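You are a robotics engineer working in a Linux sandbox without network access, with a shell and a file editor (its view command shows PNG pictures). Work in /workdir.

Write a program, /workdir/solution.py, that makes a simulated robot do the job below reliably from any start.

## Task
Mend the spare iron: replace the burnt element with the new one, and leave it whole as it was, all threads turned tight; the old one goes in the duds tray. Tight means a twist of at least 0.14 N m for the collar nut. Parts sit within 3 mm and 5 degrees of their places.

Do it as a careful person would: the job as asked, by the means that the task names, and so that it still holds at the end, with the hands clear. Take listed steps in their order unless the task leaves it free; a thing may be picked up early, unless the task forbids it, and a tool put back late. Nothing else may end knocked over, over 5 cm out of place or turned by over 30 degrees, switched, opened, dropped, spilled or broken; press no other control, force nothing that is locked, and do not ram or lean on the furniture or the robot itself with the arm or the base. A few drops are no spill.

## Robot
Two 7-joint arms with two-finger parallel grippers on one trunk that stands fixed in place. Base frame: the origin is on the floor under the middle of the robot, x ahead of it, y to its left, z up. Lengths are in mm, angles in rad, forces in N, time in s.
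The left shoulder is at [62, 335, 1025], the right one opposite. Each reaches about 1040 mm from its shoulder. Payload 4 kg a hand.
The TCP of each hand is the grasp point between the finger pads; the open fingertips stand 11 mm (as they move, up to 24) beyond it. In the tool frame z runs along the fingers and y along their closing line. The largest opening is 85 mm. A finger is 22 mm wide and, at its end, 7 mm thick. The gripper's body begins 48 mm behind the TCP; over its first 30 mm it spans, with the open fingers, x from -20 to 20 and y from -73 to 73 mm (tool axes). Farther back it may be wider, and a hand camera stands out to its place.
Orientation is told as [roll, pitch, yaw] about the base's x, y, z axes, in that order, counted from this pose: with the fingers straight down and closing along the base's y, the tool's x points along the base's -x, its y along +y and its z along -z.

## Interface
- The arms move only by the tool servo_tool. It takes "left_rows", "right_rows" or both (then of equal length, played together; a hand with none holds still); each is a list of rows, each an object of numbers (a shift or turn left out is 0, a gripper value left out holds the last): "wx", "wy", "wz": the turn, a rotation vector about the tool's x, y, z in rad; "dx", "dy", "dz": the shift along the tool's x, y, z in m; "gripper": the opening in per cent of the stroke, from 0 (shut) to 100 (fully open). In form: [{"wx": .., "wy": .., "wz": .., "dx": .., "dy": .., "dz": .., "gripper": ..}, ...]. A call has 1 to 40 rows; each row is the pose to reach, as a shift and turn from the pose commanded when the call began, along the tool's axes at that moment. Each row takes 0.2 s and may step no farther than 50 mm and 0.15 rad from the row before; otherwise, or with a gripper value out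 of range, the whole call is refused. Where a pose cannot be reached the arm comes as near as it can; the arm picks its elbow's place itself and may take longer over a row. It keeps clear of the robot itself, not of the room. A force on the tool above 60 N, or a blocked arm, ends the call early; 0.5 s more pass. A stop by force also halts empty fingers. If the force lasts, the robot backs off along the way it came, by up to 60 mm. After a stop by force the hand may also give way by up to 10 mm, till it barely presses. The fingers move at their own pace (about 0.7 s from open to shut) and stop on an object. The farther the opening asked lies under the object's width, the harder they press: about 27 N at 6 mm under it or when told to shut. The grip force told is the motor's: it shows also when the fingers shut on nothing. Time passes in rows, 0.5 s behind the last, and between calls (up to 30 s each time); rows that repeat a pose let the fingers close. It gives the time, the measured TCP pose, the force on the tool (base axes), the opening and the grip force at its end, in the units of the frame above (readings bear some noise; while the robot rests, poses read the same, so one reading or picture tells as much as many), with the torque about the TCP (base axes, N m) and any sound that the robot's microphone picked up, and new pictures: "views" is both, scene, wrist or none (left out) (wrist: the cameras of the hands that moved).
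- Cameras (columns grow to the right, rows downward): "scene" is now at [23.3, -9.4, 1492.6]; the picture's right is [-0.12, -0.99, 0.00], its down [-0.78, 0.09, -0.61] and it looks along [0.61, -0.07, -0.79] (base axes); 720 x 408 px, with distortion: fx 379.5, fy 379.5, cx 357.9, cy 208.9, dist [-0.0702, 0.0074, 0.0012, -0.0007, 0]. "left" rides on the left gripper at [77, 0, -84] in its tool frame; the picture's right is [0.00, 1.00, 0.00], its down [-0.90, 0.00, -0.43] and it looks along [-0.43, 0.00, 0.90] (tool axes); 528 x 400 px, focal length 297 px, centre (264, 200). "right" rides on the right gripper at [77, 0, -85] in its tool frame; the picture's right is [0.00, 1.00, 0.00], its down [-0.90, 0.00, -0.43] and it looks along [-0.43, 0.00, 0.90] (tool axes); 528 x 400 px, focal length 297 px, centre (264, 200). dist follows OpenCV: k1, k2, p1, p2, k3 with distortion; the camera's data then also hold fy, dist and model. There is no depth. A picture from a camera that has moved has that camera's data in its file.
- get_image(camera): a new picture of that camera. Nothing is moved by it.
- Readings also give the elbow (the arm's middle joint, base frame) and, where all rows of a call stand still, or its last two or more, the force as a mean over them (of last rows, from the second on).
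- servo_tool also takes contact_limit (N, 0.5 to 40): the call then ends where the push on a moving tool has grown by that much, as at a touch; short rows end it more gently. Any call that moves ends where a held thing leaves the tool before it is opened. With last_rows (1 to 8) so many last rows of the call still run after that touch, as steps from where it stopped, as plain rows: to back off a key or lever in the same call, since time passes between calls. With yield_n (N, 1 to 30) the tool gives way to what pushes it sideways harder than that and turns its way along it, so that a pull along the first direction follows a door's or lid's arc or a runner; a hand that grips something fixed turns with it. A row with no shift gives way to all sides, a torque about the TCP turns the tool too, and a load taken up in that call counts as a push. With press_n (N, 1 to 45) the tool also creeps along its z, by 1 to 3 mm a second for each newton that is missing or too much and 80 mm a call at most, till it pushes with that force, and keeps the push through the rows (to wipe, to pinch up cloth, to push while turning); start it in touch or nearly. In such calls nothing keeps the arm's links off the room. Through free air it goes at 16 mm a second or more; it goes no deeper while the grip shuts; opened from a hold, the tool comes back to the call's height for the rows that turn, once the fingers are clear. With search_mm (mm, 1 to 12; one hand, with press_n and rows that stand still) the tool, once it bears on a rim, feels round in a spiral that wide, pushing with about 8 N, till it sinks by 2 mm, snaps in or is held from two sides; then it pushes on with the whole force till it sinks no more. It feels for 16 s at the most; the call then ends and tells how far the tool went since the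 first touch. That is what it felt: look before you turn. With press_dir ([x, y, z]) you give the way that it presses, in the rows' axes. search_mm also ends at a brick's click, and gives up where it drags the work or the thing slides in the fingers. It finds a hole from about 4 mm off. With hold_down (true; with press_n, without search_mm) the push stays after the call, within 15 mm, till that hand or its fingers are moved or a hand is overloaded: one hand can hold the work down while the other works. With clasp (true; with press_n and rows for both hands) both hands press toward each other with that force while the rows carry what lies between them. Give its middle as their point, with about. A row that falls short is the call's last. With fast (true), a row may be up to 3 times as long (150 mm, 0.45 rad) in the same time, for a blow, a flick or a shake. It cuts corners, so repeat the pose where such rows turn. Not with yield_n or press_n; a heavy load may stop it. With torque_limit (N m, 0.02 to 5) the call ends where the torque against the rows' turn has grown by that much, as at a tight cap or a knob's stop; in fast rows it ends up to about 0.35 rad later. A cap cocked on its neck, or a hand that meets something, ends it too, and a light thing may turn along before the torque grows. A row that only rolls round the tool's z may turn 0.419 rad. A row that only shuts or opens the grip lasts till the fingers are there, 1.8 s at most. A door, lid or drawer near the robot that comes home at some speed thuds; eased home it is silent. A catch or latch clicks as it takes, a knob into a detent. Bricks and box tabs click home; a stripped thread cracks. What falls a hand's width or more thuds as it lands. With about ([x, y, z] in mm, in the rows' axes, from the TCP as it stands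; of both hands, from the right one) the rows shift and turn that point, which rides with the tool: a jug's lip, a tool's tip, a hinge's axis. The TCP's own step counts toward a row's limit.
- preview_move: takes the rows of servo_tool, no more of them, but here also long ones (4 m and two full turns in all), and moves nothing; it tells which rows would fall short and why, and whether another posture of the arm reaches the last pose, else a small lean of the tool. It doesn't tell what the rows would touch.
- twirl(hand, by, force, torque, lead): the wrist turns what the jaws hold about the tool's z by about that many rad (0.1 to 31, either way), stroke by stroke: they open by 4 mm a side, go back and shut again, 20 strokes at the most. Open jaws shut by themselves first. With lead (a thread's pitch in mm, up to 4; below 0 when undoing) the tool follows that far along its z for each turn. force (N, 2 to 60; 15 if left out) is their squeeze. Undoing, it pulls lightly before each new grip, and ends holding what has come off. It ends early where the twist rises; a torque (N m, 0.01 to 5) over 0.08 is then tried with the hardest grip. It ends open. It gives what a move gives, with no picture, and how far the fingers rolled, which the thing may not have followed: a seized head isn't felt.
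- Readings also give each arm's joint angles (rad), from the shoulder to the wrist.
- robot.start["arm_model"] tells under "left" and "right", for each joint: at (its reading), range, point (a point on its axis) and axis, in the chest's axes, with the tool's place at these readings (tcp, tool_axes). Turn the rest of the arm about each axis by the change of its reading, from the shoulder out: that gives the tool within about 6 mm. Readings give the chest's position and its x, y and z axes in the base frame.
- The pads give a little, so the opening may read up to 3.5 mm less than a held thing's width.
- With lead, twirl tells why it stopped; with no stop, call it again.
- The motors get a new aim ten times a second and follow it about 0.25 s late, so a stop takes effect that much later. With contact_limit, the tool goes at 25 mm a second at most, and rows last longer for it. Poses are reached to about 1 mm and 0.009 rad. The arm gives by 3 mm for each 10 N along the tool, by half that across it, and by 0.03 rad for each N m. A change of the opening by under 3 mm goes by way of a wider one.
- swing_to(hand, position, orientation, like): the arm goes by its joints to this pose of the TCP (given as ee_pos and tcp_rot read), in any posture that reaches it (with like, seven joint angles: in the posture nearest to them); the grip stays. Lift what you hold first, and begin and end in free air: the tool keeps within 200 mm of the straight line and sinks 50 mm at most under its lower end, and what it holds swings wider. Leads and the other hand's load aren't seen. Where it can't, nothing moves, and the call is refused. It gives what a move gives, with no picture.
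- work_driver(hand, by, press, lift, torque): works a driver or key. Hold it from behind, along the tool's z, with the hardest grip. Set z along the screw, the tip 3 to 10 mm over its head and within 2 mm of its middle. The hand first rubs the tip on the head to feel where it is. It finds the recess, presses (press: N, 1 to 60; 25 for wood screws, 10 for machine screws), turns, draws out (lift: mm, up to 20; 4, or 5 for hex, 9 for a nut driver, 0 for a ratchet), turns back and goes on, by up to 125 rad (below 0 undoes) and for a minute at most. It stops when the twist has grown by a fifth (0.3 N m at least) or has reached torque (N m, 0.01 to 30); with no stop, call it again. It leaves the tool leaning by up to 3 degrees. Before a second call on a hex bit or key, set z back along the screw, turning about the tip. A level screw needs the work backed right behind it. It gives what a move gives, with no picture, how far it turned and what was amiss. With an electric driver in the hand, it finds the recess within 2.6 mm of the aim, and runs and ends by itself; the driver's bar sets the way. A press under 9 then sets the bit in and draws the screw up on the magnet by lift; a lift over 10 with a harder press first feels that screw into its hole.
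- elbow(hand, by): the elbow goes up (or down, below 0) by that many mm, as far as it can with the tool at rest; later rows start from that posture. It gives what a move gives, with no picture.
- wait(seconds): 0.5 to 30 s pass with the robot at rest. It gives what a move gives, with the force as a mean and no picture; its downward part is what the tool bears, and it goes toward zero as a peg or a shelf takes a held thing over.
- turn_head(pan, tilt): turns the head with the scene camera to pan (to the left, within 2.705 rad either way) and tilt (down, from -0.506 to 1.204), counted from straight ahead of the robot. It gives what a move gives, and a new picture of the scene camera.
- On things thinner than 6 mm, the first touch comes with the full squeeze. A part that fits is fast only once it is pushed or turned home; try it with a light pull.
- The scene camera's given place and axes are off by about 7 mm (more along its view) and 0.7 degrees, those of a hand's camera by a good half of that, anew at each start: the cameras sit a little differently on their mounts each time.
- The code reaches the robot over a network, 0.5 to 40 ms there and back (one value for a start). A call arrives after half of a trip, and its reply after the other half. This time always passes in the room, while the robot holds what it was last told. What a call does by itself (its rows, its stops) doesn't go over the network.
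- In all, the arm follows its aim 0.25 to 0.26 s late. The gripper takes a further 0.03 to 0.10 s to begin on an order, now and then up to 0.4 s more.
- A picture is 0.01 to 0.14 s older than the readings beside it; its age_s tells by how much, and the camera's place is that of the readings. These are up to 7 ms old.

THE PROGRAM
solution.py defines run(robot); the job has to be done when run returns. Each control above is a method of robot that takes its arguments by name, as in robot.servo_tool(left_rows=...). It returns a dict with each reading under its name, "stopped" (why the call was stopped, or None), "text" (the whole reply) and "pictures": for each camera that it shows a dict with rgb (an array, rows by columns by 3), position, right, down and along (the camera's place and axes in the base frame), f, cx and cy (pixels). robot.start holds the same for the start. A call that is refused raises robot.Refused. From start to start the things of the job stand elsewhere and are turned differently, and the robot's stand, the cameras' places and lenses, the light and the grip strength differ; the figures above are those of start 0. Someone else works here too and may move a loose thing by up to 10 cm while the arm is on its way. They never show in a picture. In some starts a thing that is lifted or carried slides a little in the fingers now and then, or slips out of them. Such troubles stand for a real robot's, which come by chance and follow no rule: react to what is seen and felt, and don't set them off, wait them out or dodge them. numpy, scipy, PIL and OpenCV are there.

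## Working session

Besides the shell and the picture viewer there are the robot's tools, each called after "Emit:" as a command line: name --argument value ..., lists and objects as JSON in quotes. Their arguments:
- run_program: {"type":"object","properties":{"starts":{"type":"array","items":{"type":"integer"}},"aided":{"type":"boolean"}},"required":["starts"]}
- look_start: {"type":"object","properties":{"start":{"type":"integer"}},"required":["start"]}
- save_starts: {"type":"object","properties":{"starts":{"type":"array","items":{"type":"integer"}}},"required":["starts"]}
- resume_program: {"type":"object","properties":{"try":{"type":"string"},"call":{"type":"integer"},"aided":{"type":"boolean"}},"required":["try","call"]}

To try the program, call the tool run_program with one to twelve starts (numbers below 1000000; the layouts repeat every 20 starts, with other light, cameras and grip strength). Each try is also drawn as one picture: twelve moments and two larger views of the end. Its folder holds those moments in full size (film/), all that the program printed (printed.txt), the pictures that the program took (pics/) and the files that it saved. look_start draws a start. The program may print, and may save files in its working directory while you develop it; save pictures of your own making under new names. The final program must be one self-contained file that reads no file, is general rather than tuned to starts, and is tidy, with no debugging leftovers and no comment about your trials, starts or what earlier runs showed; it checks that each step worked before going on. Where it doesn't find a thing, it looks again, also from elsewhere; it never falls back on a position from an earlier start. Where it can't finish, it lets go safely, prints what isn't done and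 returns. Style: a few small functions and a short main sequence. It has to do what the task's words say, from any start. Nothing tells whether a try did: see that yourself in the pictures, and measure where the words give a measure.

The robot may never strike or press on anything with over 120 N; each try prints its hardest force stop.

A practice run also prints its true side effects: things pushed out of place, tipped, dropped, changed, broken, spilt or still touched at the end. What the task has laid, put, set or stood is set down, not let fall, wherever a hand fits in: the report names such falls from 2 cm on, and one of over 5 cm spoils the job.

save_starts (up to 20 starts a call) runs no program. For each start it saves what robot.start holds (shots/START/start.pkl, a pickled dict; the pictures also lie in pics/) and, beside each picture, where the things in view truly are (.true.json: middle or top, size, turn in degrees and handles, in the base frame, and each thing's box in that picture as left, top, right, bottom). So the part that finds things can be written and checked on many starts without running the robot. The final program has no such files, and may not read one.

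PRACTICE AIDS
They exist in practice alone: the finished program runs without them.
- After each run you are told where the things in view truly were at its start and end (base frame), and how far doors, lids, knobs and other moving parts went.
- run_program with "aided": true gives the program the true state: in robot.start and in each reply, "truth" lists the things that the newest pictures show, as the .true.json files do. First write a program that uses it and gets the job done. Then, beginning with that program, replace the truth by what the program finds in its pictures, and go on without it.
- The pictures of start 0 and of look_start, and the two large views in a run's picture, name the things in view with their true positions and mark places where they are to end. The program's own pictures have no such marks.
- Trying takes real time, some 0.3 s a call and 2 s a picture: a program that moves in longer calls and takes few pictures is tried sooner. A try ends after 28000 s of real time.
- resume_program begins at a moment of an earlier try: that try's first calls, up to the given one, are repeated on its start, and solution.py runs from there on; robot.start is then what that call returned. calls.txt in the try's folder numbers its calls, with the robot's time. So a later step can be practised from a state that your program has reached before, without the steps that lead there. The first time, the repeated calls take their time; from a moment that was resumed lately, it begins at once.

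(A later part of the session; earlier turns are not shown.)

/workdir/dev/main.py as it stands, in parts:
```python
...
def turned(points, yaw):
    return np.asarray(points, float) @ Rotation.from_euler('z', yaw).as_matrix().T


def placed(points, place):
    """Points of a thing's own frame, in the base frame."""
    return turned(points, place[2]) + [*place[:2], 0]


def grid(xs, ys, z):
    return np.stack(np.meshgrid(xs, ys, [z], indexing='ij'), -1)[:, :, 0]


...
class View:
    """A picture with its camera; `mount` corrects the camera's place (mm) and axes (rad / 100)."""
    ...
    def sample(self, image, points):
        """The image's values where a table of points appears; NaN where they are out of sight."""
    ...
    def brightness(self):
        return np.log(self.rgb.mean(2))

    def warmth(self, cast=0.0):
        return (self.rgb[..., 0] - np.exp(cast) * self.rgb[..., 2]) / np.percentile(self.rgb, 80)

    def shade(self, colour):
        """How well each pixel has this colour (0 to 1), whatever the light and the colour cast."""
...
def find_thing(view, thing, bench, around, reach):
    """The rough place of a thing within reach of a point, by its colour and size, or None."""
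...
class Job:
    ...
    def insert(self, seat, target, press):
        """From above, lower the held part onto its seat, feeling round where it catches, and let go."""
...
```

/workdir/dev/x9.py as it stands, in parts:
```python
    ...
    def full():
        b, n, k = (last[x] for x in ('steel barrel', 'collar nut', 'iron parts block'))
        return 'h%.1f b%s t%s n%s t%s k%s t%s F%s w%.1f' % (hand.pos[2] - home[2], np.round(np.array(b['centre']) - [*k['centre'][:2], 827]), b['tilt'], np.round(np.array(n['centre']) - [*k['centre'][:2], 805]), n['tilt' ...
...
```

View /tmp/ends044.png

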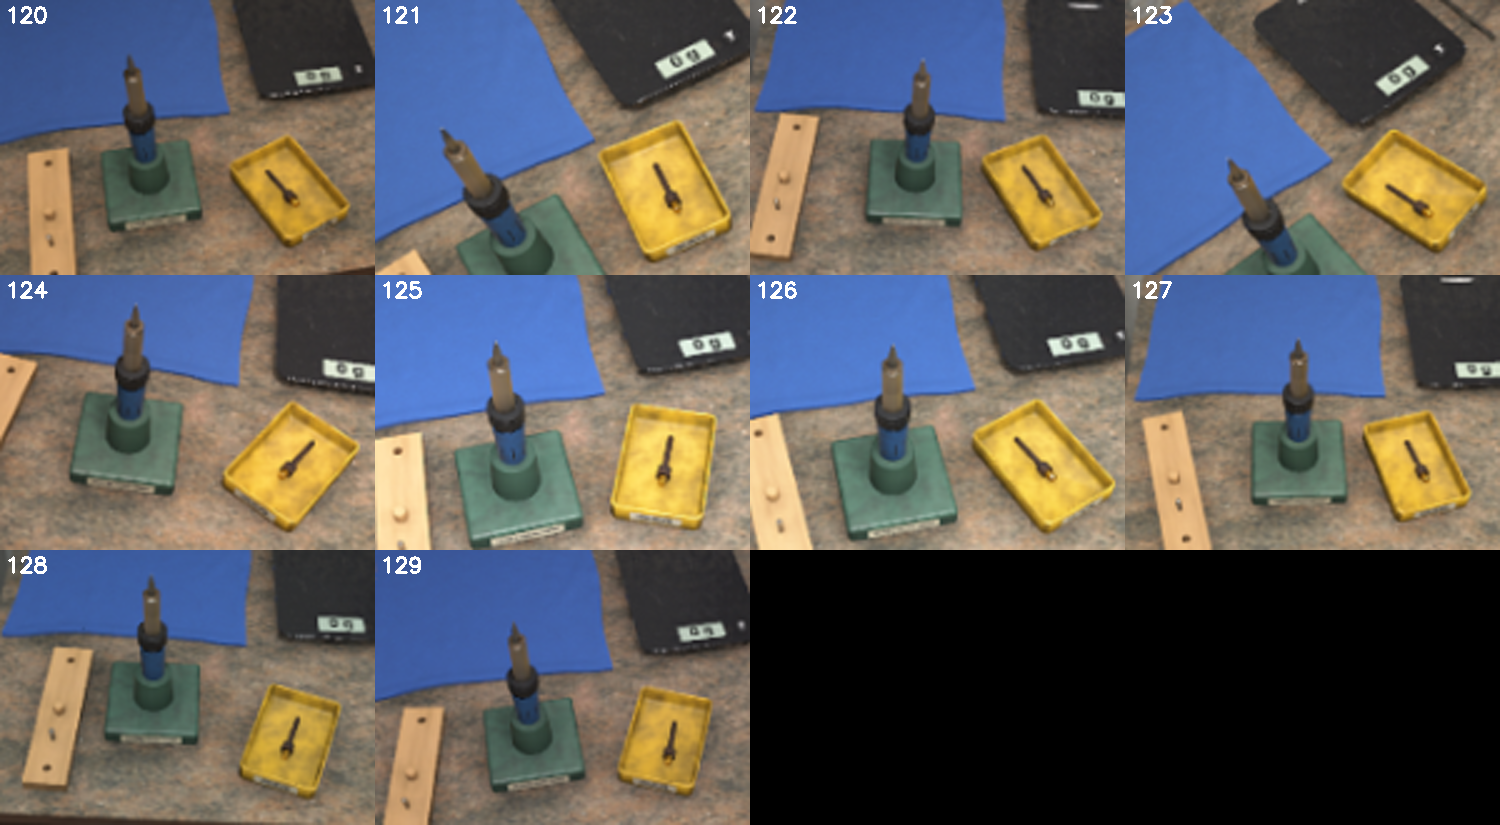

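Emit:
run_program --starts '[130,131,132,133,134,135,136,137,138,139]'

```text
start 130: the program ran to its end; ended at 71 s after 53 calls; force stops 0; side effects: none; picture: runs/045_start130/film.png
truly, at the start (base frame, mm): hollow copper bit middle [450.0, -105.0, 964.0], turned -90.0 degrees; steel barrel middle [450.0, -105.0, 945.0], turned -90.0 degrees; new element middle [362.0, 63.0, 819.0], turned -91.0 degrees; collar nut middle [450.0, -105.0, 913.0], turned -90.0 degrees; duds top [415.0, -273.0, 784.0], turned -91.0 degrees; iron parts block middle [442.0, 61.0, 797.0], turned -91.0 degrees; duds tray middle [415.0, -273.0, 792.0], turned -91.0 degrees; spare iron stand middle [450.0, -105.0, 847.0], turned -90.0 degrees; parts scale tare button middle [586.0, -400.0, 799.0], slid to -0.0 (shut 0.0, open 2.0)
truly, at the end (base frame, mm): hollow copper bit middle [450.0, -105.0, 964.0], turned -90.0 degrees; steel barrel middle [450.0, -105.0, 945.0], turned -90.0 degrees; new element middle [362.0, 63.0, 819.0], turned -91.0 degrees; collar nut middle [450.0, -105.0, 913.0], turned -90.0 degrees; duds top [415.0, -273.0, 784.0], turned -91.0 degrees; solid-core lead middle [630.0, -564.0, 782.0], turned 4.0 degrees; solid-core lead middle [630.0, -542.0, 782.0], turned -1.0 degrees; parts scale tare button middle [586.0, -400.0, 799.0], slid to -0.0 (shut 0.0, open 2.0); solid-core lead middle [630.0, -520.0, 782.0], turned -6.0 degrees; flux brush middle [634.0, -464.0, 784.0], turned 3.0 degrees; scrap tray middle [605.0, -700.0, 791.0], turned -90.0 degrees; test key middle [725.0, -692.0, 816.0], slid to -0.0 (shut 0.0, open 2.0); duds tray middle [415.0, -273.0, 792.0], turned -91.0 degrees; plug tester middle [745.0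, -655.0, 799.0], turned -90.0 degrees; parts scale middle [672.0, -345.0, 789.0], turned -90.0 degrees; left table drawer middle [502.0, -640.0, 671.0], slid to 0.0 (shut 0.0, open 320.0)
truly, parts that move: parts scale tare button slides from 0 (shut) to 2 (open) mm: -0 at the start, -0 to -0 on the way, -0 at the end; test key slides from 0 (shut) to 2 (open) mm: -0 at the start, -0 to -0 on the way, -0 at the end; left table drawer slides from 0 (shut) to 320 (open) mm: 0 at the start, 0 to 0 on the way, 0 at the end
Stopped: the parts block cannot be made out. Not done: find the iron, the parts block and the duds tray; undo the collar nut; take off the barrel with its nut; take off the bit; put the burnt element in the duds tray; fit the new element; put the bit back; press the bit home; put the barrel back; seat the barrel; tighten the collar nut.

start 131: the program ran to its end; ended at 537 s after 298 calls; force stops 0; side effects: none; picture: runs/045_start131/film.png
truly, at the start (base frame, mm): hollow copper bit middle [550.0, 95.0, 964.0], turned -90.0 degrees; steel barrel middle [550.0, 95.0, 945.0], turned -90.0 degrees; new element middle [446.0, 263.0, 819.0], turned -97.0 degrees; collar nut middle [550.0, 95.0, 913.0], turned -90.0 degrees; duds top [499.0, -52.0, 784.0], turned -84.0 degrees; duds tray middle [499.0, -52.0, 792.0], turned -84.0 degrees; iron parts block middle [526.0, 253.0, 797.0], turned -97.0 degrees; spare iron stand middle [550.0, 95.0, 847.0], turned -90.0 degrees; parts scale tare button middle [686.0, -200.0, 799.0], slid to -0.0 (shut 0.0, open 2.0)
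truly, at the end (base frame, mm): steel barrel middle [550.0, 95.0, 945.0], turned -89.0 degrees; collar nut middle [550.0, 95.0, 913.0], turned 110.0 degrees; burnt element middle [509.0, -46.0, 790.0], turned 67.0 degrees; duds top [499.0, -52.0, 784.0], turned -84.0 degrees; scrap tray middle [705.0, -500.0, 791.0], turned -90.0 degrees; iron parts block middle [525.0, 254.0, 797.0], turned -98.0 degrees
truly, parts that move: parts scale tare button slides from 0 (shut) to 2 (open) mm: -0 at the start, -0 to -0 on the way, -0 at the end; left table drawer slides from 0 (shut) to 320 (open) mm: 0 at the start, 0 to 0 on the way, 0 at the end
The iron is mended.

start 132: the program ran to its end; ended at 551 s after 300 calls; force stops 0; side effects: none; picture: runs/045_start132/film.png
truly, at the start (base frame, mm): hollow copper bit middle [450.0, 95.0, 964.0], turned -90.0 degrees; steel barrel middle [450.0, 95.0, 945.0], turned -90.0 degrees; new element middle [359.0, 239.0, 819.0], turned -86.0 degrees; collar nut middle [450.0, 95.0, 913.0], turned -90.0 degrees; duds top [422.0, -68.0, 784.0], turned -101.0 degrees; duds tray middle [422.0, -68.0, 792.0], turned -101.0 degrees; iron parts block middle [439.0, 245.0, 797.0], turned -86.0 degrees; spare iron stand middle [450.0, 95.0, 847.0], turned -90.0 degrees; parts scale tare button middle [586.0, -200.0, 799.0], slid to -0.0 (shut 0.0, open 2.0)
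truly, at the end (base frame, mm): hollow copper bit middle [450.0, 95.0, 964.0], turned -92.0 degrees; steel barrel middle [450.0, 95.0, 945.0], turned -91.0 degrees; collar nut middle [450.0, 95.0, 913.0], turned -57.0 degrees; burnt element middle [429.0, -68.0, 790.0], turned 70.0 degrees; duds top [422.0, -68.0, 784.0], turned -101.0 degrees; scrap tray middle [605.0, -500.0, 791.0], turned -90.0 degrees; test key middle [725.0, -492.0, 816.0], slid to -0.0 (shut 0.0, open 2.0); solid-core lead middle [630.0, -364.0, 782.0], turned 4.0 degrees; solid-core lead middle [630.0, -342.0, 782.0], turned -1.0 degrees; plug tester middle [745.0, -455.0, 799.0], turned -90.0 degrees; solid-core lead middle [630.0, -320.0, 782.0], turned -6.0 degrees; iron parts block middle [441.0, 244.0, 797.0], turned -85.0 degrees; left table drawer middle [503.0, -440.0, 671.0], slid to 0.0 (shut 0.0, open 320.0)
truly, parts that move: parts scale tare button slides from 0 (shut) to 2 (open) mm: -0 at the start, -0 to -0 on the way, -0 at the end; test key slides from 0 (shut) to 2 (open) mm: -0 at the start, -0 to -0 on the way, -0 at the end; left table drawer slides from 0 (shut) to 320 (open) mm: 0 at the start, 0 to 0 on the way, 0 at the end
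The iron is mended.

start 133: the program ran to its end; ended at 551 s after 304 calls; force stops 0; side effects: none; picture: runs/045_start133/film.png
truly, at the start (base frame, mm): hollow copper bit middle [500.0, -5.0, 964.0], turned -90.0 degrees; steel barrel middle [500.0, -5.0, 945.0], turned -90.0 degrees; new element middle [421.0, 125.0, 819.0], turned -86.0 degrees; collar nut middle [500.0, -5.0, 913.0], turned -90.0 degrees; duds top [479.0, -167.0, 784.0], turned -83.0 degrees; iron parts block middle [501.0, 131.0, 797.0], turned -86.0 degrees; duds tray middle [479.0, -167.0, 792.0], turned -83.0 degrees; spare iron stand middle [500.0, -5.0, 847.0], turned -90.0 degrees; parts scale tare button middle [636.0, -300.0, 799.0], slid to -0.0 (shut 0.0, open 2.0)
truly, at the end (base frame, mm): hollow copper bit middle [499.0, -5.0, 964.0], turned -92.0 degrees; steel barrel middle [499.0, -5.0, 945.0], turned -92.0 degrees; collar nut middle [499.0, -5.0, 913.0], turned -48.0 degrees; burnt element middle [484.0, -169.0, 790.0], turned 68.0 degrees; duds top [479.0, -167.0, 784.0], turned -83.0 degrees; scrap tray middle [655.0, -600.0, 791.0], turned -90.0 degrees; solid-core lead middle [680.0, -464.0, 782.0], turned 4.0 degrees; flux brush middle [684.0, -364.0, 784.0], turned 3.0 degrees; left table drawer middle [553.0, -540.0, 671.0], slid to 0.0 (shut 0.0, open 320.0)
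truly, parts that move: parts scale tare button slides from 0 (shut) to 2 (open) mm: -0 at the start, -0 to -0 on the way, -0 at the end; test key slides from 0 (shut) to 2 (open) mm: -0 at the start, -0 to -0 on the way, -0 at the end; left table drawer slides from 0 (shut) to 320 (open) mm: 0 at the start, 0 to 0 on the way, 0 at the end
The iron is mended.

start 134: the program ran to its end; ended at 530 s after 289 calls; force stops 0; side effects: none; picture: runs/045_start134/film.png
truly, at the start (base frame, mm): hollow copper bit middle [400.0, -55.0, 964.0], turned -90.0 degrees; steel barrel middle [400.0, -55.0, 945.0], turned -90.0 degrees; new element middle [298.0, 116.0, 819.0], turned -94.0 degrees; collar nut middle [400.0, -55.0, 913.0], turned -90.0 degrees; duds top [393.0, -236.0, 784.0], turned -88.0 degrees; iron parts block middle [378.0, 110.0, 797.0], turned -94.0 degrees; parts scale tare button middle [536.0, -350.0, 799.0], slid to -0.0 (shut 0.0, open 2.0); spare iron stand middle [400.0, -55.0, 847.0], turned -90.0 degrees; duds tray middle [393.0, -236.0, 792.0], turned -88.0 degrees; flux brush middle [584.0, -414.0, 784.0], turned 3.0 degrees; parts scale middle [622.0, -295.0, 789.0], turned -90.0 degrees; solid-core lead middle [580.0, -470.0, 782.0], turned -6.0 degrees; solid-core lead middle [580.0, -492.0, 782.0], turned -1.0 degrees; bench rag middle [673.0, -16.0, 783.0], its own corners [[507.0, 153.0, 784.0], [505.0, -170.0, 783.0], [828.0, -179.0, 784.0], [831.0, 145.0, 783.0]], 100% lying open; solid-core lead middle [580.0, -514.0, 782.0], turned 4.0 degrees
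truly, at the end (base frame, mm): hollow copper bit middle [400.0, -55.0, 964.0], turned -89.0 degrees; steel barrel middle [400.0, -55.0, 945.0], turned -90.0 degrees; collar nut middle [400.0, -55.0, 913.0], turned -49.0 degrees; burnt element middle [398.0, -238.0, 790.0], turned 79.0 degrees; duds top [393.0, -236.0, 784.0], turned -88.0 degrees; scrap tray middle [555.0, -650.0, 791.0], turned -90.0 degrees; solid-core lead middle [580.0, -514.0, 782.0], turned 4.0 degrees; solid-core lead middle [580.0, -492.0, 782.0], turned -1.0 degrees; solid-core lead middle [580.0, -470.0, 782.0], turned -6.0 degrees; flux brush middle [584.0, -414.0, 784.0], turned 3.0 degrees; test key middle [675.0, -642.0, 816.0], slid to -0.0 (shut 0.0, open 2.0); parts scale tare button middle [536.0, -350.0, 799.0], slid to -0.0 (shut 0.0, open 2.0); plug tester middle [695.0, -605.0, 799.0], turned -90.0 degrees; left table drawer middle [453.0, -590.0, 671.0], slid to 0.0 (shut 0.0, open 320.0); parts scale middle [622.0, -295.0, 789.0], turned -90.0 degrees
truly, parts that move: parts scale tare button slides from 0 (shut) to 2 (open) mm: -0 at the start, -0 to -0 on the way, -0 at the end; test key slides from 0 (shut) to 2 (open) mm: -0 at the start, -0 to -0 on the way, -0 at the end; left table drawer slides from 0 (shut) to 320 (open) mm: 0 at the start, 0 to 0 on the way, 0 at the end
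The iron is mended.

start 135: the program ran to its end; ended at 506 s after 295 calls; force stops 0; side effects: none; picture: runs/045_start135/film.png
truly, at the start (base frame, mm): hollow copper bit middle [550.0, -5.0, 964.0], turned -90.0 degrees; steel barrel middle [550.0, -5.0, 945.0], turned -90.0 degrees; new element middle [475.0, 108.0, 819.0], turned -90.0 degrees; collar nut middle [550.0, -5.0, 913.0], turned -90.0 degrees; duds top [560.0, -149.0, 784.0], turned -99.0 degrees; duds tray middle [560.0, -149.0, 792.0], turned -99.0 degrees; spare iron stand middle [550.0, -5.0, 847.0], turned -90.0 degrees; iron parts block middle [555.0, 108.0, 797.0], turned -90.0 degrees
truly, at the end (base frame, mm): hollow copper bit middle [550.0, -5.0, 964.0], turned -91.0 degrees; steel barrel middle [549.0, -5.0, 945.0], turned -89.0 degrees; collar nut middle [550.0, -5.0, 913.0], turned -49.0 degrees; burnt element middle [562.0, -151.0, 790.0], turned 54.0 degrees; duds top [560.0, -149.0, 784.0], turned -99.0 degrees; scrap tray middle [705.0, -600.0, 791.0], turned -90.0 degrees; solid-core lead middle [730.0, -464.0, 782.0], turned 4.0 degrees; solid-core lead middle [730.0, -442.0, 782.0], turned -1.0 degrees; solid-core lead middle [730.0, -420.0, 782.0], turned -6.0 degrees
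truly, parts that move: parts scale tare button slides from 0 (shut) to 2 (open) mm: -0 at the start, -0 to -0 on the way, -0 at the end; left table drawer slides from 0 (shut) to 320 (open) mm: 0 at the start, 0 to 0 on the way, 0 at the end
The iron is mended.

start 136: the program ran to its end; ended at 533 s after 297 calls; force stops 0; side effects: none; picture: runs/045_start136/film.png
truly, at the start (base frame, mm): hollow copper bit middle [400.0, -55.0, 964.0], turned -90.0 degrees; steel barrel middle [400.0, -55.0, 945.0], turned -90.0 degrees; new element middle [300.0, 79.0, 819.0], turned -102.0 degrees; collar nut middle [400.0, -55.0, 913.0], turned -90.0 degrees; duds top [361.0, -220.0, 784.0], turned -89.0 degrees; duds tray middle [361.0, -220.0, 792.0], turned -89.0 degrees; spare iron stand middle [400.0, -55.0, 847.0], turned -90.0 degrees; parts scale tare button middle [536.0, -350.0, 799.0], slid to -0.0 (shut 0.0, open 2.0); iron parts block middle [379.0, 62.0, 797.0], turned -102.0 degrees; parts scale middle [622.0, -295.0, 789.0], turned -90.0 degrees; flux brush middle [584.0, -414.0, 784.0], turned 3.0 degrees; solid-core lead middle [580.0, -470.0, 782.0], turned -6.0 degrees
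truly, at the end (base frame, mm): hollow copper bit middle [400.0, -55.0, 964.0], turned -87.0 degrees; steel barrel middle [400.0, -55.0, 945.0], turned -89.0 degrees; collar nut middle [400.0, -55.0, 913.0], turned -46.0 degrees; burnt element middle [369.0, -223.0, 790.0], turned 67.0 degrees; duds top [361.0, -221.0, 784.0], turned -89.0 degrees; scrap tray middle [555.0, -650.0, 791.0], turned -90.0 degrees; solid-core lead middle [580.0, -514.0, 782.0], turned 4.0 degrees; solid-core lead middle [580.0, -492.0, 782.0], turned -1.0 degrees; solid-core lead middle [580.0, -470.0, 782.0], turned -6.0 degrees; test key middle [675.0, -642.0, 816.0], slid to -0.0 (shut 0.0, open 2.0); flux brush middle [584.0, -414.0, 784.0], turned 3.0 degrees; parts scale tare button middle [536.0, -350.0, 799.0], slid to -0.0 (shut 0.0, open 2.0); plug tester middle [695.0, -605.0, 799.0], turned -90.0 degrees; left table drawer middle [453.0, -590.0, 671.0], slid to 0.0 (shut 0.0, open 320.0); parts scale middle [622.0, -295.0, 789.0], turned -90.0 degrees
truly, parts that move: parts scale tare button slides from 0 (shut) to 2 (open) mm: -0 at the start, -0 to -0 on the way, -0 at the end; test key slides from 0 (shut) to 2 (open) mm: -0 at the start, -0 to -0 on the way, -0 at the end; left table drawer slides from 0 (shut) to 320 (open) mm: 0 at the start, 0 to 0 on the way, 0 at the end
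The iron is mended.

start 137: the program ran to its end; ended at 540 s after 289 calls; force stops 0; side effects: none; picture: runs/045_start137/film.png
truly, at the start (base frame, mm): hollow copper bit middle [400.0, 95.0, 964.0], turned -90.0 degrees; steel barrel middle [400.0, 95.0, 945.0], turned -90.0 degrees; new element middle [325.0, 191.0, 819.0], turned -88.0 degrees; collar nut middle [400.0, 95.0, 913.0], turned -90.0 degrees; duds top [365.0, -41.0, 784.0], turned -111.0 degrees; duds tray middle [365.0, -41.0, 792.0], turned -111.0 degrees; spare iron stand middle [400.0, 95.0, 847.0], turned -90.0 degrees; parts scale tare button middle [536.0, -200.0, 799.0], slid to -0.0 (shut 0.0, open 2.0); iron parts block middle [405.0, 193.0, 797.0], turned -88.0 degrees; parts scale middle [622.0, -145.0, 789.0], turned -90.0 degrees
truly, at the end (base frame, mm): hollow copper bit middle [400.0, 95.0, 964.0], turned -89.0 degrees; steel barrel middle [400.0, 94.0, 945.0], turned -89.0 degrees; new element middle [400.0, 95.0, 937.0], turned -87.0 degrees; collar nut middle [400.0, 95.0, 913.0], turned -60.0 degrees; burnt element middle [370.0, -45.0, 790.0], turned 59.0 degrees; duds top [365.0, -41.0, 784.0], turned -111.0 degrees; scrap tray middle [555.0, -500.0, 791.0], turned -90.0 degrees; test key middle [675.0, -492.0, 816.0], slid to -0.0 (shut 0.0, open 2.0); solid-core lead middle [580.0, -364.0, 782.0], turned 4.0 degrees; plug tester middle [695.0, -455.0, 799.0], turned -90.0 degrees; solid-core lead middle [580.0, -342.0, 782.0], turned -1.0 degrees; solid-core lead middle [580.0, -320.0, 782.0], turned -6.0 degrees; left table drawer middle [453.0, -440.0, 671.0], slid to 0.0 (shut 0.0, open 320.0)
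truly, parts that move: parts scale tare button slides from 0 (shut) to 2 (open) mm: -0 at the start, -0 to -0 on the way, -0 at the end; test key slides from 0 (shut) to 2 (open) mm: -0 at the start, -0 to -0 on the way, -0 at the end; left table drawer slides from 0 (shut) to 320 (open) mm: 0 at the start, 0 to 0 on the way, 0 at the end
The iron is mended.

start 138: the program ran to its end; ended at 514 s after 289 calls; force stops 0; side effects: none; picture: runs/045_start138/film.png
truly, at the start (base frame, mm): hollow copper bit middle [350.0, -5.0, 964.0], turned -90.0 degrees; steel barrel middle [350.0, -5.0, 945.0], turned -90.0 degrees; new element middle [275.0, 99.0, 819.0], turned -78.0 degrees; collar nut middle [350.0, -5.0, 913.0], turned -90.0 degrees; duds top [321.0, -172.0, 784.0], turned -120.0 degrees; parts scale tare button middle [486.0, -300.0, 799.0], slid to -0.0 (shut 0.0, open 2.0); duds tray middle [321.0, -172.0, 792.0], turned -120.0 degrees; spare iron stand middle [350.0, -5.0, 847.0], turned -90.0 degrees; parts scale middle [572.0, -245.0, 789.0], turned -90.0 degrees; flux brush middle [534.0, -364.0, 784.0], turned 3.0 degrees; iron parts block middle [354.0, 116.0, 797.0], turned -78.0 degrees; lid middle [820.0, -85.0, 990.0], turned -90.0 degrees; solid-core lead middle [530.0, -420.0, 782.0], turned -6.0 degrees; solid-core lead middle [530.0, -442.0, 782.0], turned -1.0 degrees; bench rag middle [623.0, 34.0, 783.0], its own corners [[457.0, 203.0, 784.0], [455.0, -120.0, 783.0], [778.0, -129.0, 784.0], [781.0, 195.0, 783.0]], 100% lying open
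truly, at the end (base frame, mm): hollow copper bit middle [350.0, -5.0, 964.0], turned -92.0 degrees; steel barrel middle [350.0, -5.0, 945.0], turned -90.0 degrees; collar nut middle [350.0, -5.0, 913.0], turned -47.0 degrees; burnt element middle [319.0, -182.0, 790.0], turned -108.0 degrees; duds top [321.0, -171.0, 784.0], turned -120.0 degrees; scrap tray middle [505.0, -600.0, 791.0], turned -90.0 degrees; test key middle [625.0, -592.0, 816.0], slid to -0.0 (shut 0.0, open 2.0); solid-core lead middle [530.0, -464.0, 782.0], turned 4.0 degrees; solid-core lead middle [530.0, -442.0, 782.0], turned -1.0 degrees; solid-core lead middle [530.0, -420.0, 782.0], turned -6.0 degrees; plug tester middle [645.0, -555.0, 799.0], turned -90.0 degrees; flux brush middle [534.0, -364.0, 784.0], turned 3.0 degrees; parts scale tare button middle [486.0, -300.0, 799.0], slid to -0.0 (shut 0.0, open 2.0); left table drawer middle [403.0, -540.0, 671.0], slid to 0.0 (shut 0.0, open 320.0)
truly, parts that move: parts scale tare button slides from 0 (shut) to 2 (open) mm: -0 at the start, -0 to -0 on the way, -0 at the end; test key slides from 0 (shut) to 2 (open) mm: -0 at the start, -0 to -0 on the way, -0 at the end; left table drawer slides from 0 (shut) to 320 (open) mm: 0 at the start, 0 to 0 on the way, 0 at the end
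The iron is mended.

start 139: the program ran to its end; ended at 513 s after 291 calls; force stops 0; side effects: none; picture: runs/045_start139/film.png
truly, at the start (base frame, mm): hollow copper bit middle [450.0, -5.0, 964.0], turned -90.0 degrees; steel barrel middle [450.0, -5.0, 945.0], turned -90.0 degrees; new element middle [373.0, 97.0, 819.0], turned -79.0 degrees; collar nut middle [450.0, -5.0, 913.0], turned -90.0 degrees; duds top [431.0, -164.0, 784.0], turned -60.0 degrees; iron parts block middle [452.0, 112.0, 797.0], turned -79.0 degrees; spare iron stand middle [450.0, -5.0, 847.0], turned -90.0 degrees; duds tray middle [431.0, -164.0, 792.0], turned -60.0 degrees
truly, at the end (base frame, mm): hollow copper bit middle [450.0, -5.0, 964.0], turned -96.0 degrees; steel barrel middle [451.0, -5.0, 945.0], turned -90.0 degrees; collar nut middle [450.0, -5.0, 913.0], turned -47.0 degrees; burnt element middle [442.0, -155.0, 790.0], turned 95.0 degrees; duds top [431.0, -164.0, 784.0], turned -60.0 degrees; scrap tray middle [605.0, -600.0, 791.0], turned -90.0 degrees; solid-core lead middle [630.0, -464.0, 782.0], turned 4.0 degrees; solid-core lead middle [630.0, -442.0, 782.0], turned -1.0 degrees; solid-core lead middle [630.0, -420.0, 782.0], turned -6.0 degrees; test key middle [725.0, -592.0, 816.0], slid to -0.0 (shut 0.0, open 2.0); flux brush middle [634.0, -364.0, 784.0], turned 3.0 degrees; parts scale tare button middle [586.0, -300.0, 799.0], slid to -0.0 (shut 0.0, open 2.0); plug tester middle [745.0, -555.0, 799.0], turned -90.0 degrees; left table drawer middle [503.0, -540.0, 671.0], slid to 0.0 (shut 0.0, open 320.0)
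truly, parts that move: test key slides from 0 (shut) to 2 (open) mm: -0 at the start, -0 to -0 on the way, -0 at the end; parts scale tare button slides from 0 (shut) to 2 (open) mm: -0 at the start, -0 to -0 on the way, -0 at the end; left table drawer slides from 0 (shut) to 320 (open) mm: 0 at the start, 0 to 0 on the way, 0 at the end
The iron is mended.
```

```bash
cd /workdir
ls runs/045_start130/pics | grep png | tr '\n' ' '; cat dev/mont.py; python - <<'E'
import cv2,glob,numpy as np
fs=sorted(glob.glob('/workdir/runs/045_start130/pics/*_left.png'))[-8:]
ims=[cv2.putText(cv2.resize(cv2.imread(f),(396,300)),f.split('/')[-1],(5,20),0,0.6,(0,255,0),2) for f in fs]
while len(ims)%4: ims.append(ims[0]*0)
cv2.imwrite('/tmp/m.png',np.vstack([np.hstack(ims[i:i+4]) for i in range(0,len(ims),4)]))
E
sed -n '225,300p' runs/045_start131/calls.txt | awk '{printf "%s:%s ", $1, $2}'
```

```text
000_left.png 000_right.png 000_scene.png 001_scene.png 002_scene.png 003_scene.png 008_left.png 011_left.png 015_left.png 018_left.png 022_left.png 025_left.png 038_left.png 039_scene.png 042_left.png 043_scene.png 046_left.png 047_scene.png 050_left.png 051_scene.png 054_left.png 055_scene.png import sys, cv2, numpy as np
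def mont(files, out, cols=3, scale=1.0, crop=None):
    ims=[]
    for f in files:
        im=cv2.imread(f)
        if crop: im=im[crop[1]:crop[3],crop[0]:crop[2]]
        im=cv2.resize(im,None,fx=scale,fy=scale,interpolation=cv2.INTER_CUBIC if scale>1 else cv2.INTER_AREA)
        cv2.putText(im,f.split('/')[-2][:12]+'/'+f.split('/')[-1][:-4],(3,12),0,0.4,(0,255,255),1)
        ims.append(im)
    h=max(i.shape[0] for i in ims); w=max(i.shape[1] for i in ims)
    rows=(len(ims)+cols-1)//cols
    W=np.zeros((rows*h,cols*w,3),np.uint8)
    for k,im in enumerate(ims):
        W[(k//cols)*h:(k//cols)*h+im.shape[0],(k%cols)*w:(k%cols)*w+im.shape[1]]=im
    cv2.imwrite(out,W)
if __name__=='__main__':
    import argparse
    a=argparse.ArgumentParser(); a.add_argument('files',nargs='+'); a.add_argument('-o',default='/tmp/m.png'); a.add_argument('-c',type=int,default=3); a.add_argument('-s',type=float,default=1.0); a.add_argument('-x',default=None)
    a=a.parse_args(); mont(a.files,a.o,a.c,a.s,[int(v) for v in a.x.split(',')] if a.x else None)
225:392.4 226:393.1 227:393.2 228:394.1 229:397.1 230:397.8 231:398.5 232:399.3 233:400.4 234:401.9 235:403.2 236:406.8 237:409.1 238:409.9 239:410.6 240:411.3 241:412.7 242:414.0 243:415.3 244:416.6 245:418.0 246:419.3 247:420.6 248:422.0 249:423.2 250:425.4 251:426.3 252:427.6 253:429.2 254:430.3 255:432.0 256:433.9 257:435.5 258:436.2 259:440.4 260:441.9 261:442.6 262:444.2 263:448.9 264:449.9 265:454.7 266:456.1 267:460.9 268:461.8 269:466.6 270:468.3 271:473.1 272:474.1 273:478.9 274:480.3 275:485.1 276:486.4 277:491.2 278:492.9 279:497.7 280:498.6 281:503.4 282:504.9 283:509.7 284:510.6 285:515.4 286:517.0 287:520.9 288:522.0 289:523.1 290:524.2 291:525.4 292:526.8 293:527.8 294:529.2 295:530.2 296:534.5 297:535.5 298:536.6 
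```

View /tmp/m.png

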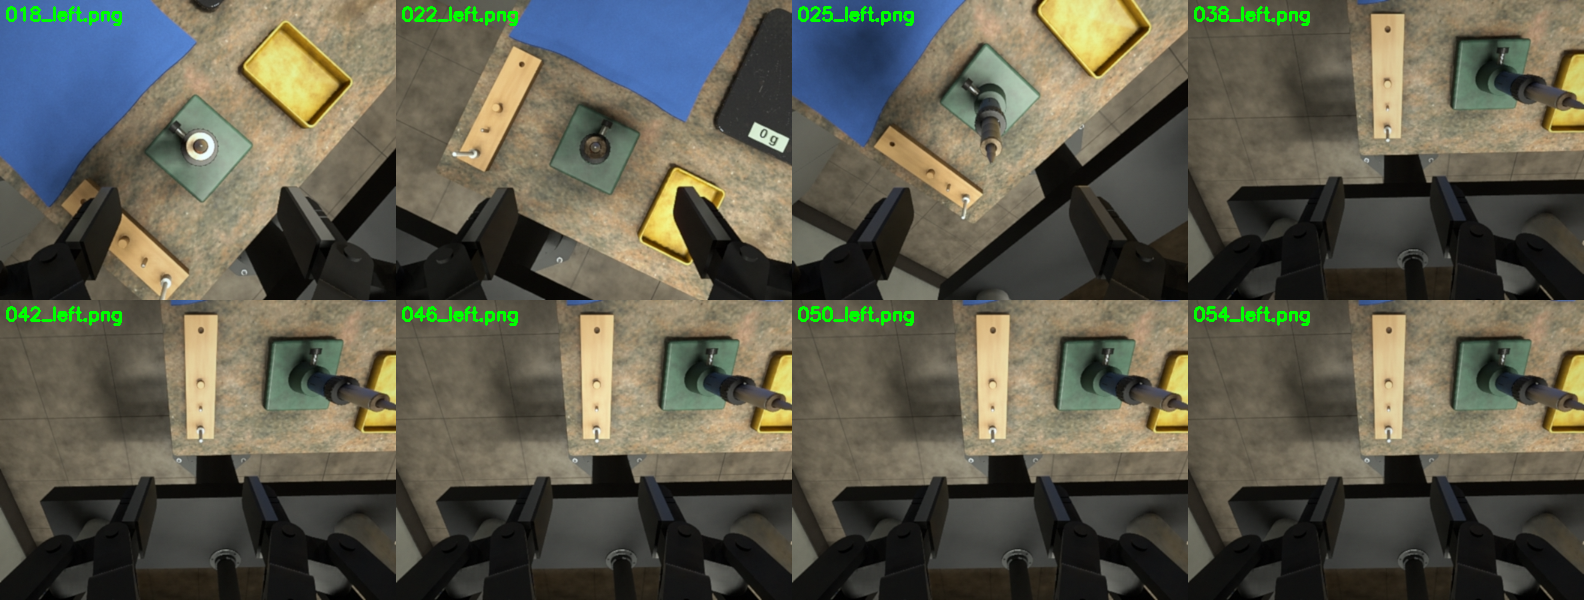

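```bash
cd /workdir; cat runs/045_start130/pics/042_left.json; echo; cat dev/t_shade.py | head -30; cat > dev/t_130.py <<'E'
import sys, json, numpy as np, cv2
sys.path.insert(0,'dev'); import main as M
from PIL import Image
def load(f):
    j=json.load(open(f[:-4]+'.json')); j['rgb']=np.array(Image.open(f).convert('RGB')); 
    for k in ('position','right','down','along'): j[k]=np.array(j[k],float)
    return j
if __name__=='__main__':
    out=[]
    for n in ('038','042'):
        v=M.View(load(f'runs/045_start130/pics/{n}_left.png')); v.hidden[235:]=True
        r=-np.diff(np.log(v.rgb),axis=2); print('median',np.median(r,(0,1)),'block',r[60:100,258:275].mean((0,1)),v.rgb[60:100,258:275].mean((0,1)),'p80',np.percentile(v.rgb,80))
        print(M.find_thing(v,M.BLOCK,780,np.array([442,61.]),130)); out.append(v.shade('wood')*255)
    cv2.imwrite('/tmp/m.png',np.hstack(out))
E
python dev/t_130.py
```

```text
{"position": [505.6, 63.3, 1180.9], "right": [-0.0186, -0.9998, -0.0023], "down": [-0.9008, 0.0158, 0.4341], "along": [-0.4339, 0.0102, -0.9009], "f": 297.3, "cx": 264.0, "cy": 200.0, "age_s": 0.034}
import sys,pickle; sys.path.insert(0,'dev')
from main import *
rows=[]
for f in ['runs/014_start0/p075_left.pkl','runs/012_start15/blk1.pkl','runs/012_start12/blk1.pkl']:
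    v=View(pickle.load(open(f,'rb'))['P'])
    l=np.log(v.rgb+4); w=l[...,0]-l[...,2]
    rows.append(np.hstack([v.shade('wood'),np.clip(v.warmth()*1.3,0,1),np.clip(w*1.3,0,1)])[:260])
    print(np.percentile(w,[25,50,75,90]))
cv2.imwrite('/tmp/m.png',(np.vstack(rows)*255).astype(np.uint8))
median [0.0625205  0.17045212] block [0.11374994 0.2807828 ] [221.49559 197.71176 149.33824] p80 118.0
None
median [0.06224203 0.16955948] block [0.11285638 0.2805267 ] [228.58235 204.21912 154.28824] p80 121.0
None[ WARN:0@1.483] global loadsave.cpp:1063 imwrite_ Unsupported depth image for selected encoder is fallbacked to CV_8U.
```

```bash
cd /workdir; ls shots | tr '\n' ' '; ls shots/0 shots/0/pics; python - <<'E'
import json
t=json.load(open('/workdir/shots/0/pics/000_scene.true.json')); print(type(t)); print([x for x in (t if isinstance(t,list) else t['things']) if 'block' in x['name']])
E
cat dev/t_v4.py | head -50; nproc; ls -d runs/*/pics | wc -l
```

```text
0 1 10 11 12 13 14 15 16 17 18 19 2 20 21 22 23 24 25 26 27 28 29 3 30 31 32 33 34 35 36 37 38 39 4 5 6 7 8 9 shots/0:
pics
start.pkl

shots/0/pics:
000_left.json
000_left.png
000_left.true.json
000_right.json
000_right.png
000_right.true.json
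000_scene.json
000_scene.png
000_scene.true.json
<class 'dict'>
[{'name': 'iron parts block', 'centre': [524.0, 116.0, 797.0], 'size': [50.0, 200.0, 34.0], 'yaw': -91.0, 'tilt': 0, 'foot_top_z': [780.0, 814.0], 'box': [260, 195, 285, 274]}]
import sys, glob, pickle, json,time,re; sys.path.insert(0,'dev')
from main import *
np.set_printoptions(linewidth=250,suppress=True,formatter={'float':lambda x:'%5.1f'%x})
def truth(n):
    T={}
    for k in (n%20+20,n%20): T.update({t['name']:t for t in json.load(open(f'shots/{k}/pics/000_scene.true.json'))['things']})
    return T
for d in sorted(glob.glob('runs/01[46]_*'))[int(sys.argv[1])::2]:
    n=int(d.split('start')[1]); T=truth(n); c=np.array(T['collar nut']['centre'][:2])
    F=sorted(glob.glob(d+'/p*_left.pkl')); P=[pickle.load(open(f,'rb'))['P'] for f in F]
    k=[i for i,p in enumerate(P) if abs(p['position'][2]-1110)<6 and p['along'][2]<-.99][0]
    Q=P[k-2:k+3]
    m,h=calibrate(Q,match_pictures(Q),780.,0)
    V=[View(p,m) for p in Q[1:4]]; t=time.time()
    rings=np.vstack([ring(8.5,h+BARREL_TOP),ring(4.4,h+BARREL_TOP,-1),ring(15.2,h+NUT_TOP,-1)])
    a=seek_rings(V,rings,P[k]['position'],30); p,e=fit_outline(V,View.brightness,rings,a)
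    out=f"{n} iron: camera{P[k]['position'][:2]-c} h {h:.1f} fit{p[:2]-c} {e.mean():.2f} {time.time()-t:.1f}s"
    F=sorted(glob.glob(d+'/p*_right.pkl'))
    if len(F)>=3:
        V=[View(pickle.load(open(f,'rb'))['P']) for f in F[-3:-1]]
        for v in V: v.hidden[235:]=True; v.hidden[178:,225:303]=True
        c=np.array(T['duds']['top'][:2]); O=rectangle(TRAY.size,805); ends=np.abs(O[:,3])>.5
        r=find_thing(V[0],TRAY,780,c+[20,20],130); p,e=fit_outline(V[:1],View.warmth,O,r,3); p2,e2=fit_outline(V[1:],View.warmth,O[~ends],p,3)
        out+=f' | tray {r[:2]-c} {p[:2]-c} {e[ends].sum()} {e[~ends].sum()} again {p2[:2]-p[:2]} {e2.sum()}'
    print(out)
2
88
```

```bash
cd /workdir; cat > dev/t_set.py <<'E'
"""Picture set with true places: (kind, start, file)."""
import sys, glob, json, numpy as np
sys.path.insert(0,'dev'); import main as M
from t_130 import load
def truth(n):
    T={}
    for k in (n%20+20,n%20):
        for c in ('left','right','scene'): T.update({t['name']:t for t in json.load(open(f'shots/{k}/pics/000_{c}.true.json'))['things']})
    pl=lambda t:np.r_[t['centre'][:2],np.radians(t['yaw']+90)]
    out={}
    if 'iron parts block' in T: out[M.BLOCK]=pl(T['iron parts block'])
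    out[M.STAND]=pl(T['collar nut']); 
    if 'duds tray' in T: out[M.TRAY]=pl(T['duds tray'])
    elif 'duds' in T: out[M.TRAY]=np.r_[T['duds']['top'][:2],np.radians(T['duds']['yaw']+90)]
    return out
def pictures():
    seen=set(); S=[]
    for d in sorted(glob.glob('runs/*_start*'))[::-1]:
        n=int(d.split('start')[1]); T=truth(n)
        if n in seen or not glob.glob(d+'/pics/001_scene.png'): continue
        seen.add(n); S.append(('scene',n,d+'/pics/001_scene.png',None))
        for side in ('left','right'):
            got={}
            for f in sorted(glob.glob(d+f'/pics/*_{side}.json'))[1:]:
                j=json.load(open(f)); a=np.array(j['along']); p=np.array(j['position'])
                if abs(a[2]+0.9)>0.02 or p[2]<1140: continue
                tcp=p[:2]+77*a[:2]/np.linalg.norm(a[:2])
                for th,pl in T.items():
                    if np.linalg.norm(tcp-pl[:2])<35 and got.setdefault(th,0)<1: got[th]+=1; S.append(('hand',n,f[:-5]+'.png',th))
    for n in range(40):
        if n not in seen: S.append(('scene',n,f'shots/{n}/pics/000_scene.png',None))
    return S
def view(kind,f):
    v=M.View(load(f))
    if kind=='hand': v.hidden[235:]=True
    return v
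if __name__=='__main__':
    S=pictures(); print(len(S), {k:sum(1 for s in S if s[3] is k) for k in (None,M.BLOCK,M.STAND,M.TRAY)})
    rows=[]
    for kind,n,f,th in S:
        if th is not M.BLOCK: continue
        v=view(kind,f); pl=truth(n)[M.BLOCK]
        inn=M.placed(M.grid(np.arange(-90,91,3.),np.arange(-17,18,3.),796),pl)
        out=M.placed(M.grid(np.arange(-90,91,3.),np.r_[-45:-33:3.,36:48:3.],796),pl)
        L=np.log(v.rgb); g=lambda im,p:np.nanmedian(v.sample(im,p))
        w=L[...,0]-L[...,2]
        rows.append((g(v.shade('wood'),inn),g(v.shade('wood'),out),n,g(w,inn),g(w,out),np.median(w),g(v.brightness(),inn)-g(v.brightness(),out),g(v.rgb[...,0],inn),np.percentile(v.rgb,80)))
    for r in sorted(rows)[:22]+sorted(rows)[-4:]: print('in %.2f out %.2f start %3d | logR/B in %.2f out %.2f med %.2f | bright diff %.2f R %.0f p80 %.0f'%r)
    print(np.percentile(np.array(rows),[0,5,50,95,100],axis=0).round(2))
E
python dev/t_set.py
```

```text
367 {None: 122, Thing(name='parts block', colour='wood', size=(200, 50), top=16): 82, Thing(name="iron's stand", colour='green', size=(110, 110), top=15): 82, Thing(name='duds tray', colour='yellow', size=(130, 90), top=25): 81}
in 0.41 out 0.00 start 130 | logR/B in 0.38 out 0.29 med 0.23 | bright diff 0.38 R 223 p80 118
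in 0.60 out 0.00 start  72 | logR/B in 0.41 out 0.26 med 0.20 | bright diff 0.37 R 243 p80 139
in 0.63 out 0.00 start 115 | logR/B in 0.33 out 0.15 med 0.10 | bright diff 0.45 R 231 p80 145
in 0.65 out 0.00 start 111 | logR/B in 0.38 out 0.23 med 0.17 | bright diff 0.35 R 225 p80 125
in 0.66 out 0.00 start 132 | logR/B in 0.08 out -0.14 med -0.21 | bright diff 0.40 R 163 p80 121
in 0.68 out 0.00 start  66 | logR/B in 0.57 out 0.43 med 0.37 | bright diff 0.42 R 278 p80 146
in 0.69 out 0.00 start  74 | logR/B in 0.37 out 0.24 med 0.17 | bright diff 0.37 R 237 p80 122
in 0.69 out 0.00 start  75 | logR/B in 0.47 out 0.27 med 0.22 | bright diff 0.47 R 209 p80 132
in 0.73 out 0.00 start  65 | logR/B in 0.38 out 0.19 med 0.14 | bright diff 0.42 R 232 p80 134
in 0.75 out 0.00 start  53 | logR/B in 0.40 out 0.20 med 0.15 | bright diff 0.40 R 222 p80 133
in 0.75 out 0.00 start  59 | logR/B in 0.44 out 0.27 med 0.22 | bright diff 0.47 R 224 p80 119
in 0.76 out 0.00 start 137 | logR/B in 0.50 out 0.32 med 0.28 | bright diff 0.49 R 231 p80 122
in 0.77 out 0.00 start  88 | logR/B in 0.49 out 0.28 med 0.24 | bright diff 0.45 R 235 p80 137
in 0.79 out 0.00 start 127 | logR/B in 0.38 out 0.21 med 0.15 | bright diff 0.41 R 232 p80 127
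in 0.81 out 0.00 start 100 | logR/B in 0.46 out 0.23 med 0.19 | bright diff 0.43 R 253 p80 142
in 0.81 out 0.00 start  50 | logR/B in 0.42 out 0.25 med 0.18 | bright diff 0.40 R 227 p80 118
in 0.82 out 0.00 start  81 | logR/B in 0.58 out 0.39 med 0.35 | bright diff 0.46 R 253 p80 130
in 0.84 out 0.00 start 110 | logR/B in 0.48 out 0.30 med 0.24 | bright diff 0.40 R 239 p80 129
in 0.84 out 0.00 start 122 | logR/B in 0.49 out 0.28 med 0.22 | bright diff 0.39 R 214 p80 125
in 0.85 out 0.00 start 113 | logR/B in 0.51 out 0.31 med 0.26 | bright diff 0.44 R 190 p80 107
in 0.85 out 0.00 start 128 | logR/B in 0.43 out 0.20 med 0.15 | bright diff 0.48 R 184 p80 109
in 0.86 out 0.00 start 135 | logR/B in 0.55 out 0.38 med 0.33 | bright diff 0.47 R 237 p80 116
in 1.00 out 0.00 start 126 | logR/B in 0.45 out 0.18 med 0.12 | bright diff 0.45 R 310 p80 166
in 1.00 out 0.00 start 131 | logR/B in 0.44 out 0.21 med 0.13 | bright diff 0.37 R 189 p80 110
in 1.00 out 0.00 start 134 | logR/B in 0.47 out 0.22 med 0.16 | bright diff 0.42 R 290 p80 136
in 1.00 out 0.00 start 136 | logR/B in 0.59 out 0.36 med 0.31 | bright diff 0.49 R 218 p80 107
[[ 4.1000e-01  0.0000e+00  4.3000e+01  8.0000e-02 -1.4000e-01 -2.1000e-01
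   3.5000e-01  1.6293e+02  9.7000e+01]
 [ 6.6000e-01  0.0000e+00  5.3050e+01  3.8000e-01  1.8000e-01  1.2000e-01
   3.8000e-01  1.8853e+02  1.0010e+02]
 [ 9.5000e-01  0.0000e+00  9.4500e+01  4.8000e-01  2.7000e-01  2.2000e-01
   4.3000e-01  2.2112e+02  1.1800e+02]
 [ 1.0000e+00  0.0000e+00  1.3495e+02  5.8000e-01  3.9000e-01  3.4000e-01
   5.1000e-01  2.9404e+02  1.4595e+02]
 [ 1.0000e+00  0.0000e+00  1.3900e+02  6.3000e-01  4.3000e-01  3.7000e-01
   5.4000e-01  3.1312e+02  1.6900e+02]]
```

```bash
cd /workdir; cat > dev/t_margin.py <<'E'
import sys, pickle, numpy as np, cv2
sys.path.insert(0,'dev'); import main as M
from t_set import *
cv2.setNumThreads(1)
def scores(v, shades, thing, around, reach, pl):
    span, cell = np.arange(-reach - 100, reach + 100, 3.0), np.arange(-132, 133, 3.0)
    points = M.grid(span + around[0], span + around[1], 780 + thing.top)
    fa=[v.sample(s.astype(np.float32), points) for s in shades]
    layers=np.dstack([np.nan_to_num(a) for a in fa]+[np.isfinite(fa[0])]).astype(np.float32)
    def mean_in(area):
        r=cv2.filter2D(layers,-1,area/area.sum()); return r[...,:-1]/np.maximum(r[...,-1:],0.6)
    bonus=np.where(np.linalg.norm(points[...,:2]-around[:2],axis=-1)<reach,0.,-1.)
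    if thing is M.STAND: bonus+=0.3*np.nan_to_num(v.sample(v.shade('blue'),points+[0,0,85]))
    loc=np.abs(M.turned(points-[*pl[:2],0],-pl[2]))
    near=np.linalg.norm(points[...,:2]-pl[:2],axis=-1)<30
    far=(loc[...,0]>thing.size[0]*0.75)|(loc[...,1]>thing.size[1]*0.75+20)
    best=np.full(points.shape[:2]+(len(shades),),-9.)
    for yaw in np.arange(-np.pi/2,np.pi/2,0.1):
        b=(np.abs(M.turned(M.grid(cell,cell,0),-yaw)[...,:2])-np.divide(thing.size,2)).max(-1)
        best=np.maximum(best,mean_in(b<0)-mean_in((b>=0)&(b<18))+bonus[...,None])
    return best[near].max(0),best[far].max(0),best[~near].max(0)
R=lambda x,a,b:np.clip((x-a)/(b-a),0,1)
def woods(v):
    ratios=-np.diff(np.log(v.rgb),axis=2); red,yellow=(ratios-np.median(ratios,(0,1))).transpose(2,0,1); cast=np.median(ratios.sum(2))
    w=v.warmth(cast); ny=R(-yellow,-.5,-.38); b=v.rgb.mean(2)/np.percentile(v.rgb,80)
    return [R(w,.13,.45)*ny, R(w,.1,.35)*ny, R(w,.08,.28)*ny, R(w,.05,.22)*ny*R(b,1.0,1.3), R(w*b,.12,.45)*ny]
if __name__=='__main__':
    kind=sys.argv[1]; out=[]
    for k,n,f,th in pictures():
        T=truth(n)
        if k!=kind or th not in (None,M.BLOCK): continue
        v=view(k,f); area=(T[M.BLOCK],130) if k=='hand' else (T[M.STAND],350)
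        out.append((n,*scores(v,woods(v),M.BLOCK,area[0],area[1],T[M.BLOCK])))
    pickle.dump(out,open(f'/tmp/margin_{kind}.pkl','wb'))
    t,fa,nn=(np.array([o[i] for o in out]) for i in (1,2,3)); np.set_printoptions(precision=2,suppress=True)
    print(kind,len(out)); print('true\n',np.percentile(t,[0,2,5,10,25,50],axis=0)); print('false\n',np.percentile(fa,[50,90,98,100],axis=0)); print('true-notnear\n',np.percentile(t-nn,[0,2,10,50],axis=0))
E
(python dev/t_margin.py hand > /tmp/h.txt 2>&1 &) ; time python dev/t_margin.py scene; cat /tmp/h.txt
```

```text
scene 122
true
 [[0.61 0.45 0.31 0.14 0.66]
 [0.62 0.48 0.35 0.16 0.69]
 [0.64 0.5  0.37 0.2  0.69]
 [0.66 0.53 0.4  0.28 0.72]
 [0.69 0.57 0.45 0.53 0.76]
 [0.74 0.64 0.52 0.72 0.8 ]]
false
 [[0.2  0.28 0.35 0.19 0.22]
 [0.24 0.34 0.41 0.26 0.29]
 [0.27 0.37 0.44 0.36 0.36]
 [0.36 0.45 0.47 0.45 0.46]]
true-notnear
 [[-0.   -0.   -0.15 -0.08  0.  ]
 [ 0.06  0.02 -0.06 -0.03  0.08]
 [ 0.09  0.06 -0.01  0.01  0.1 ]
 [ 0.13  0.11  0.08  0.11  0.15]]
hand 82
true
 [[0.39 0.55 0.67 0.74 0.72]
 [0.54 0.73 0.7  0.75 0.79]
 [0.57 0.77 0.72 0.78 0.8 ]
 [0.65 0.79 0.75 0.79 0.82]
 [0.73 0.81 0.78 0.81 0.83]
 [0.8  0.82 0.8  0.83 0.84]]
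false
 [[0.18 0.2  0.21 0.19 0.18]
 [0.22 0.23 0.24 0.22 0.21]
 [0.23 0.25 0.27 0.24 0.23]
 [0.25 0.26 0.28 0.25 0.25]]
true-notnear
 [[-0.01  0.03  0.06  0.05  0.06]
 [ 0.04  0.07  0.1   0.08  0.08]
 [ 0.08  0.13  0.13  0.11  0.12]
 [ 0.13  0.16  0.17  0.15  0.16]]
real	2m42.895s
user	2m36.661s
sys	0m3.833s
```

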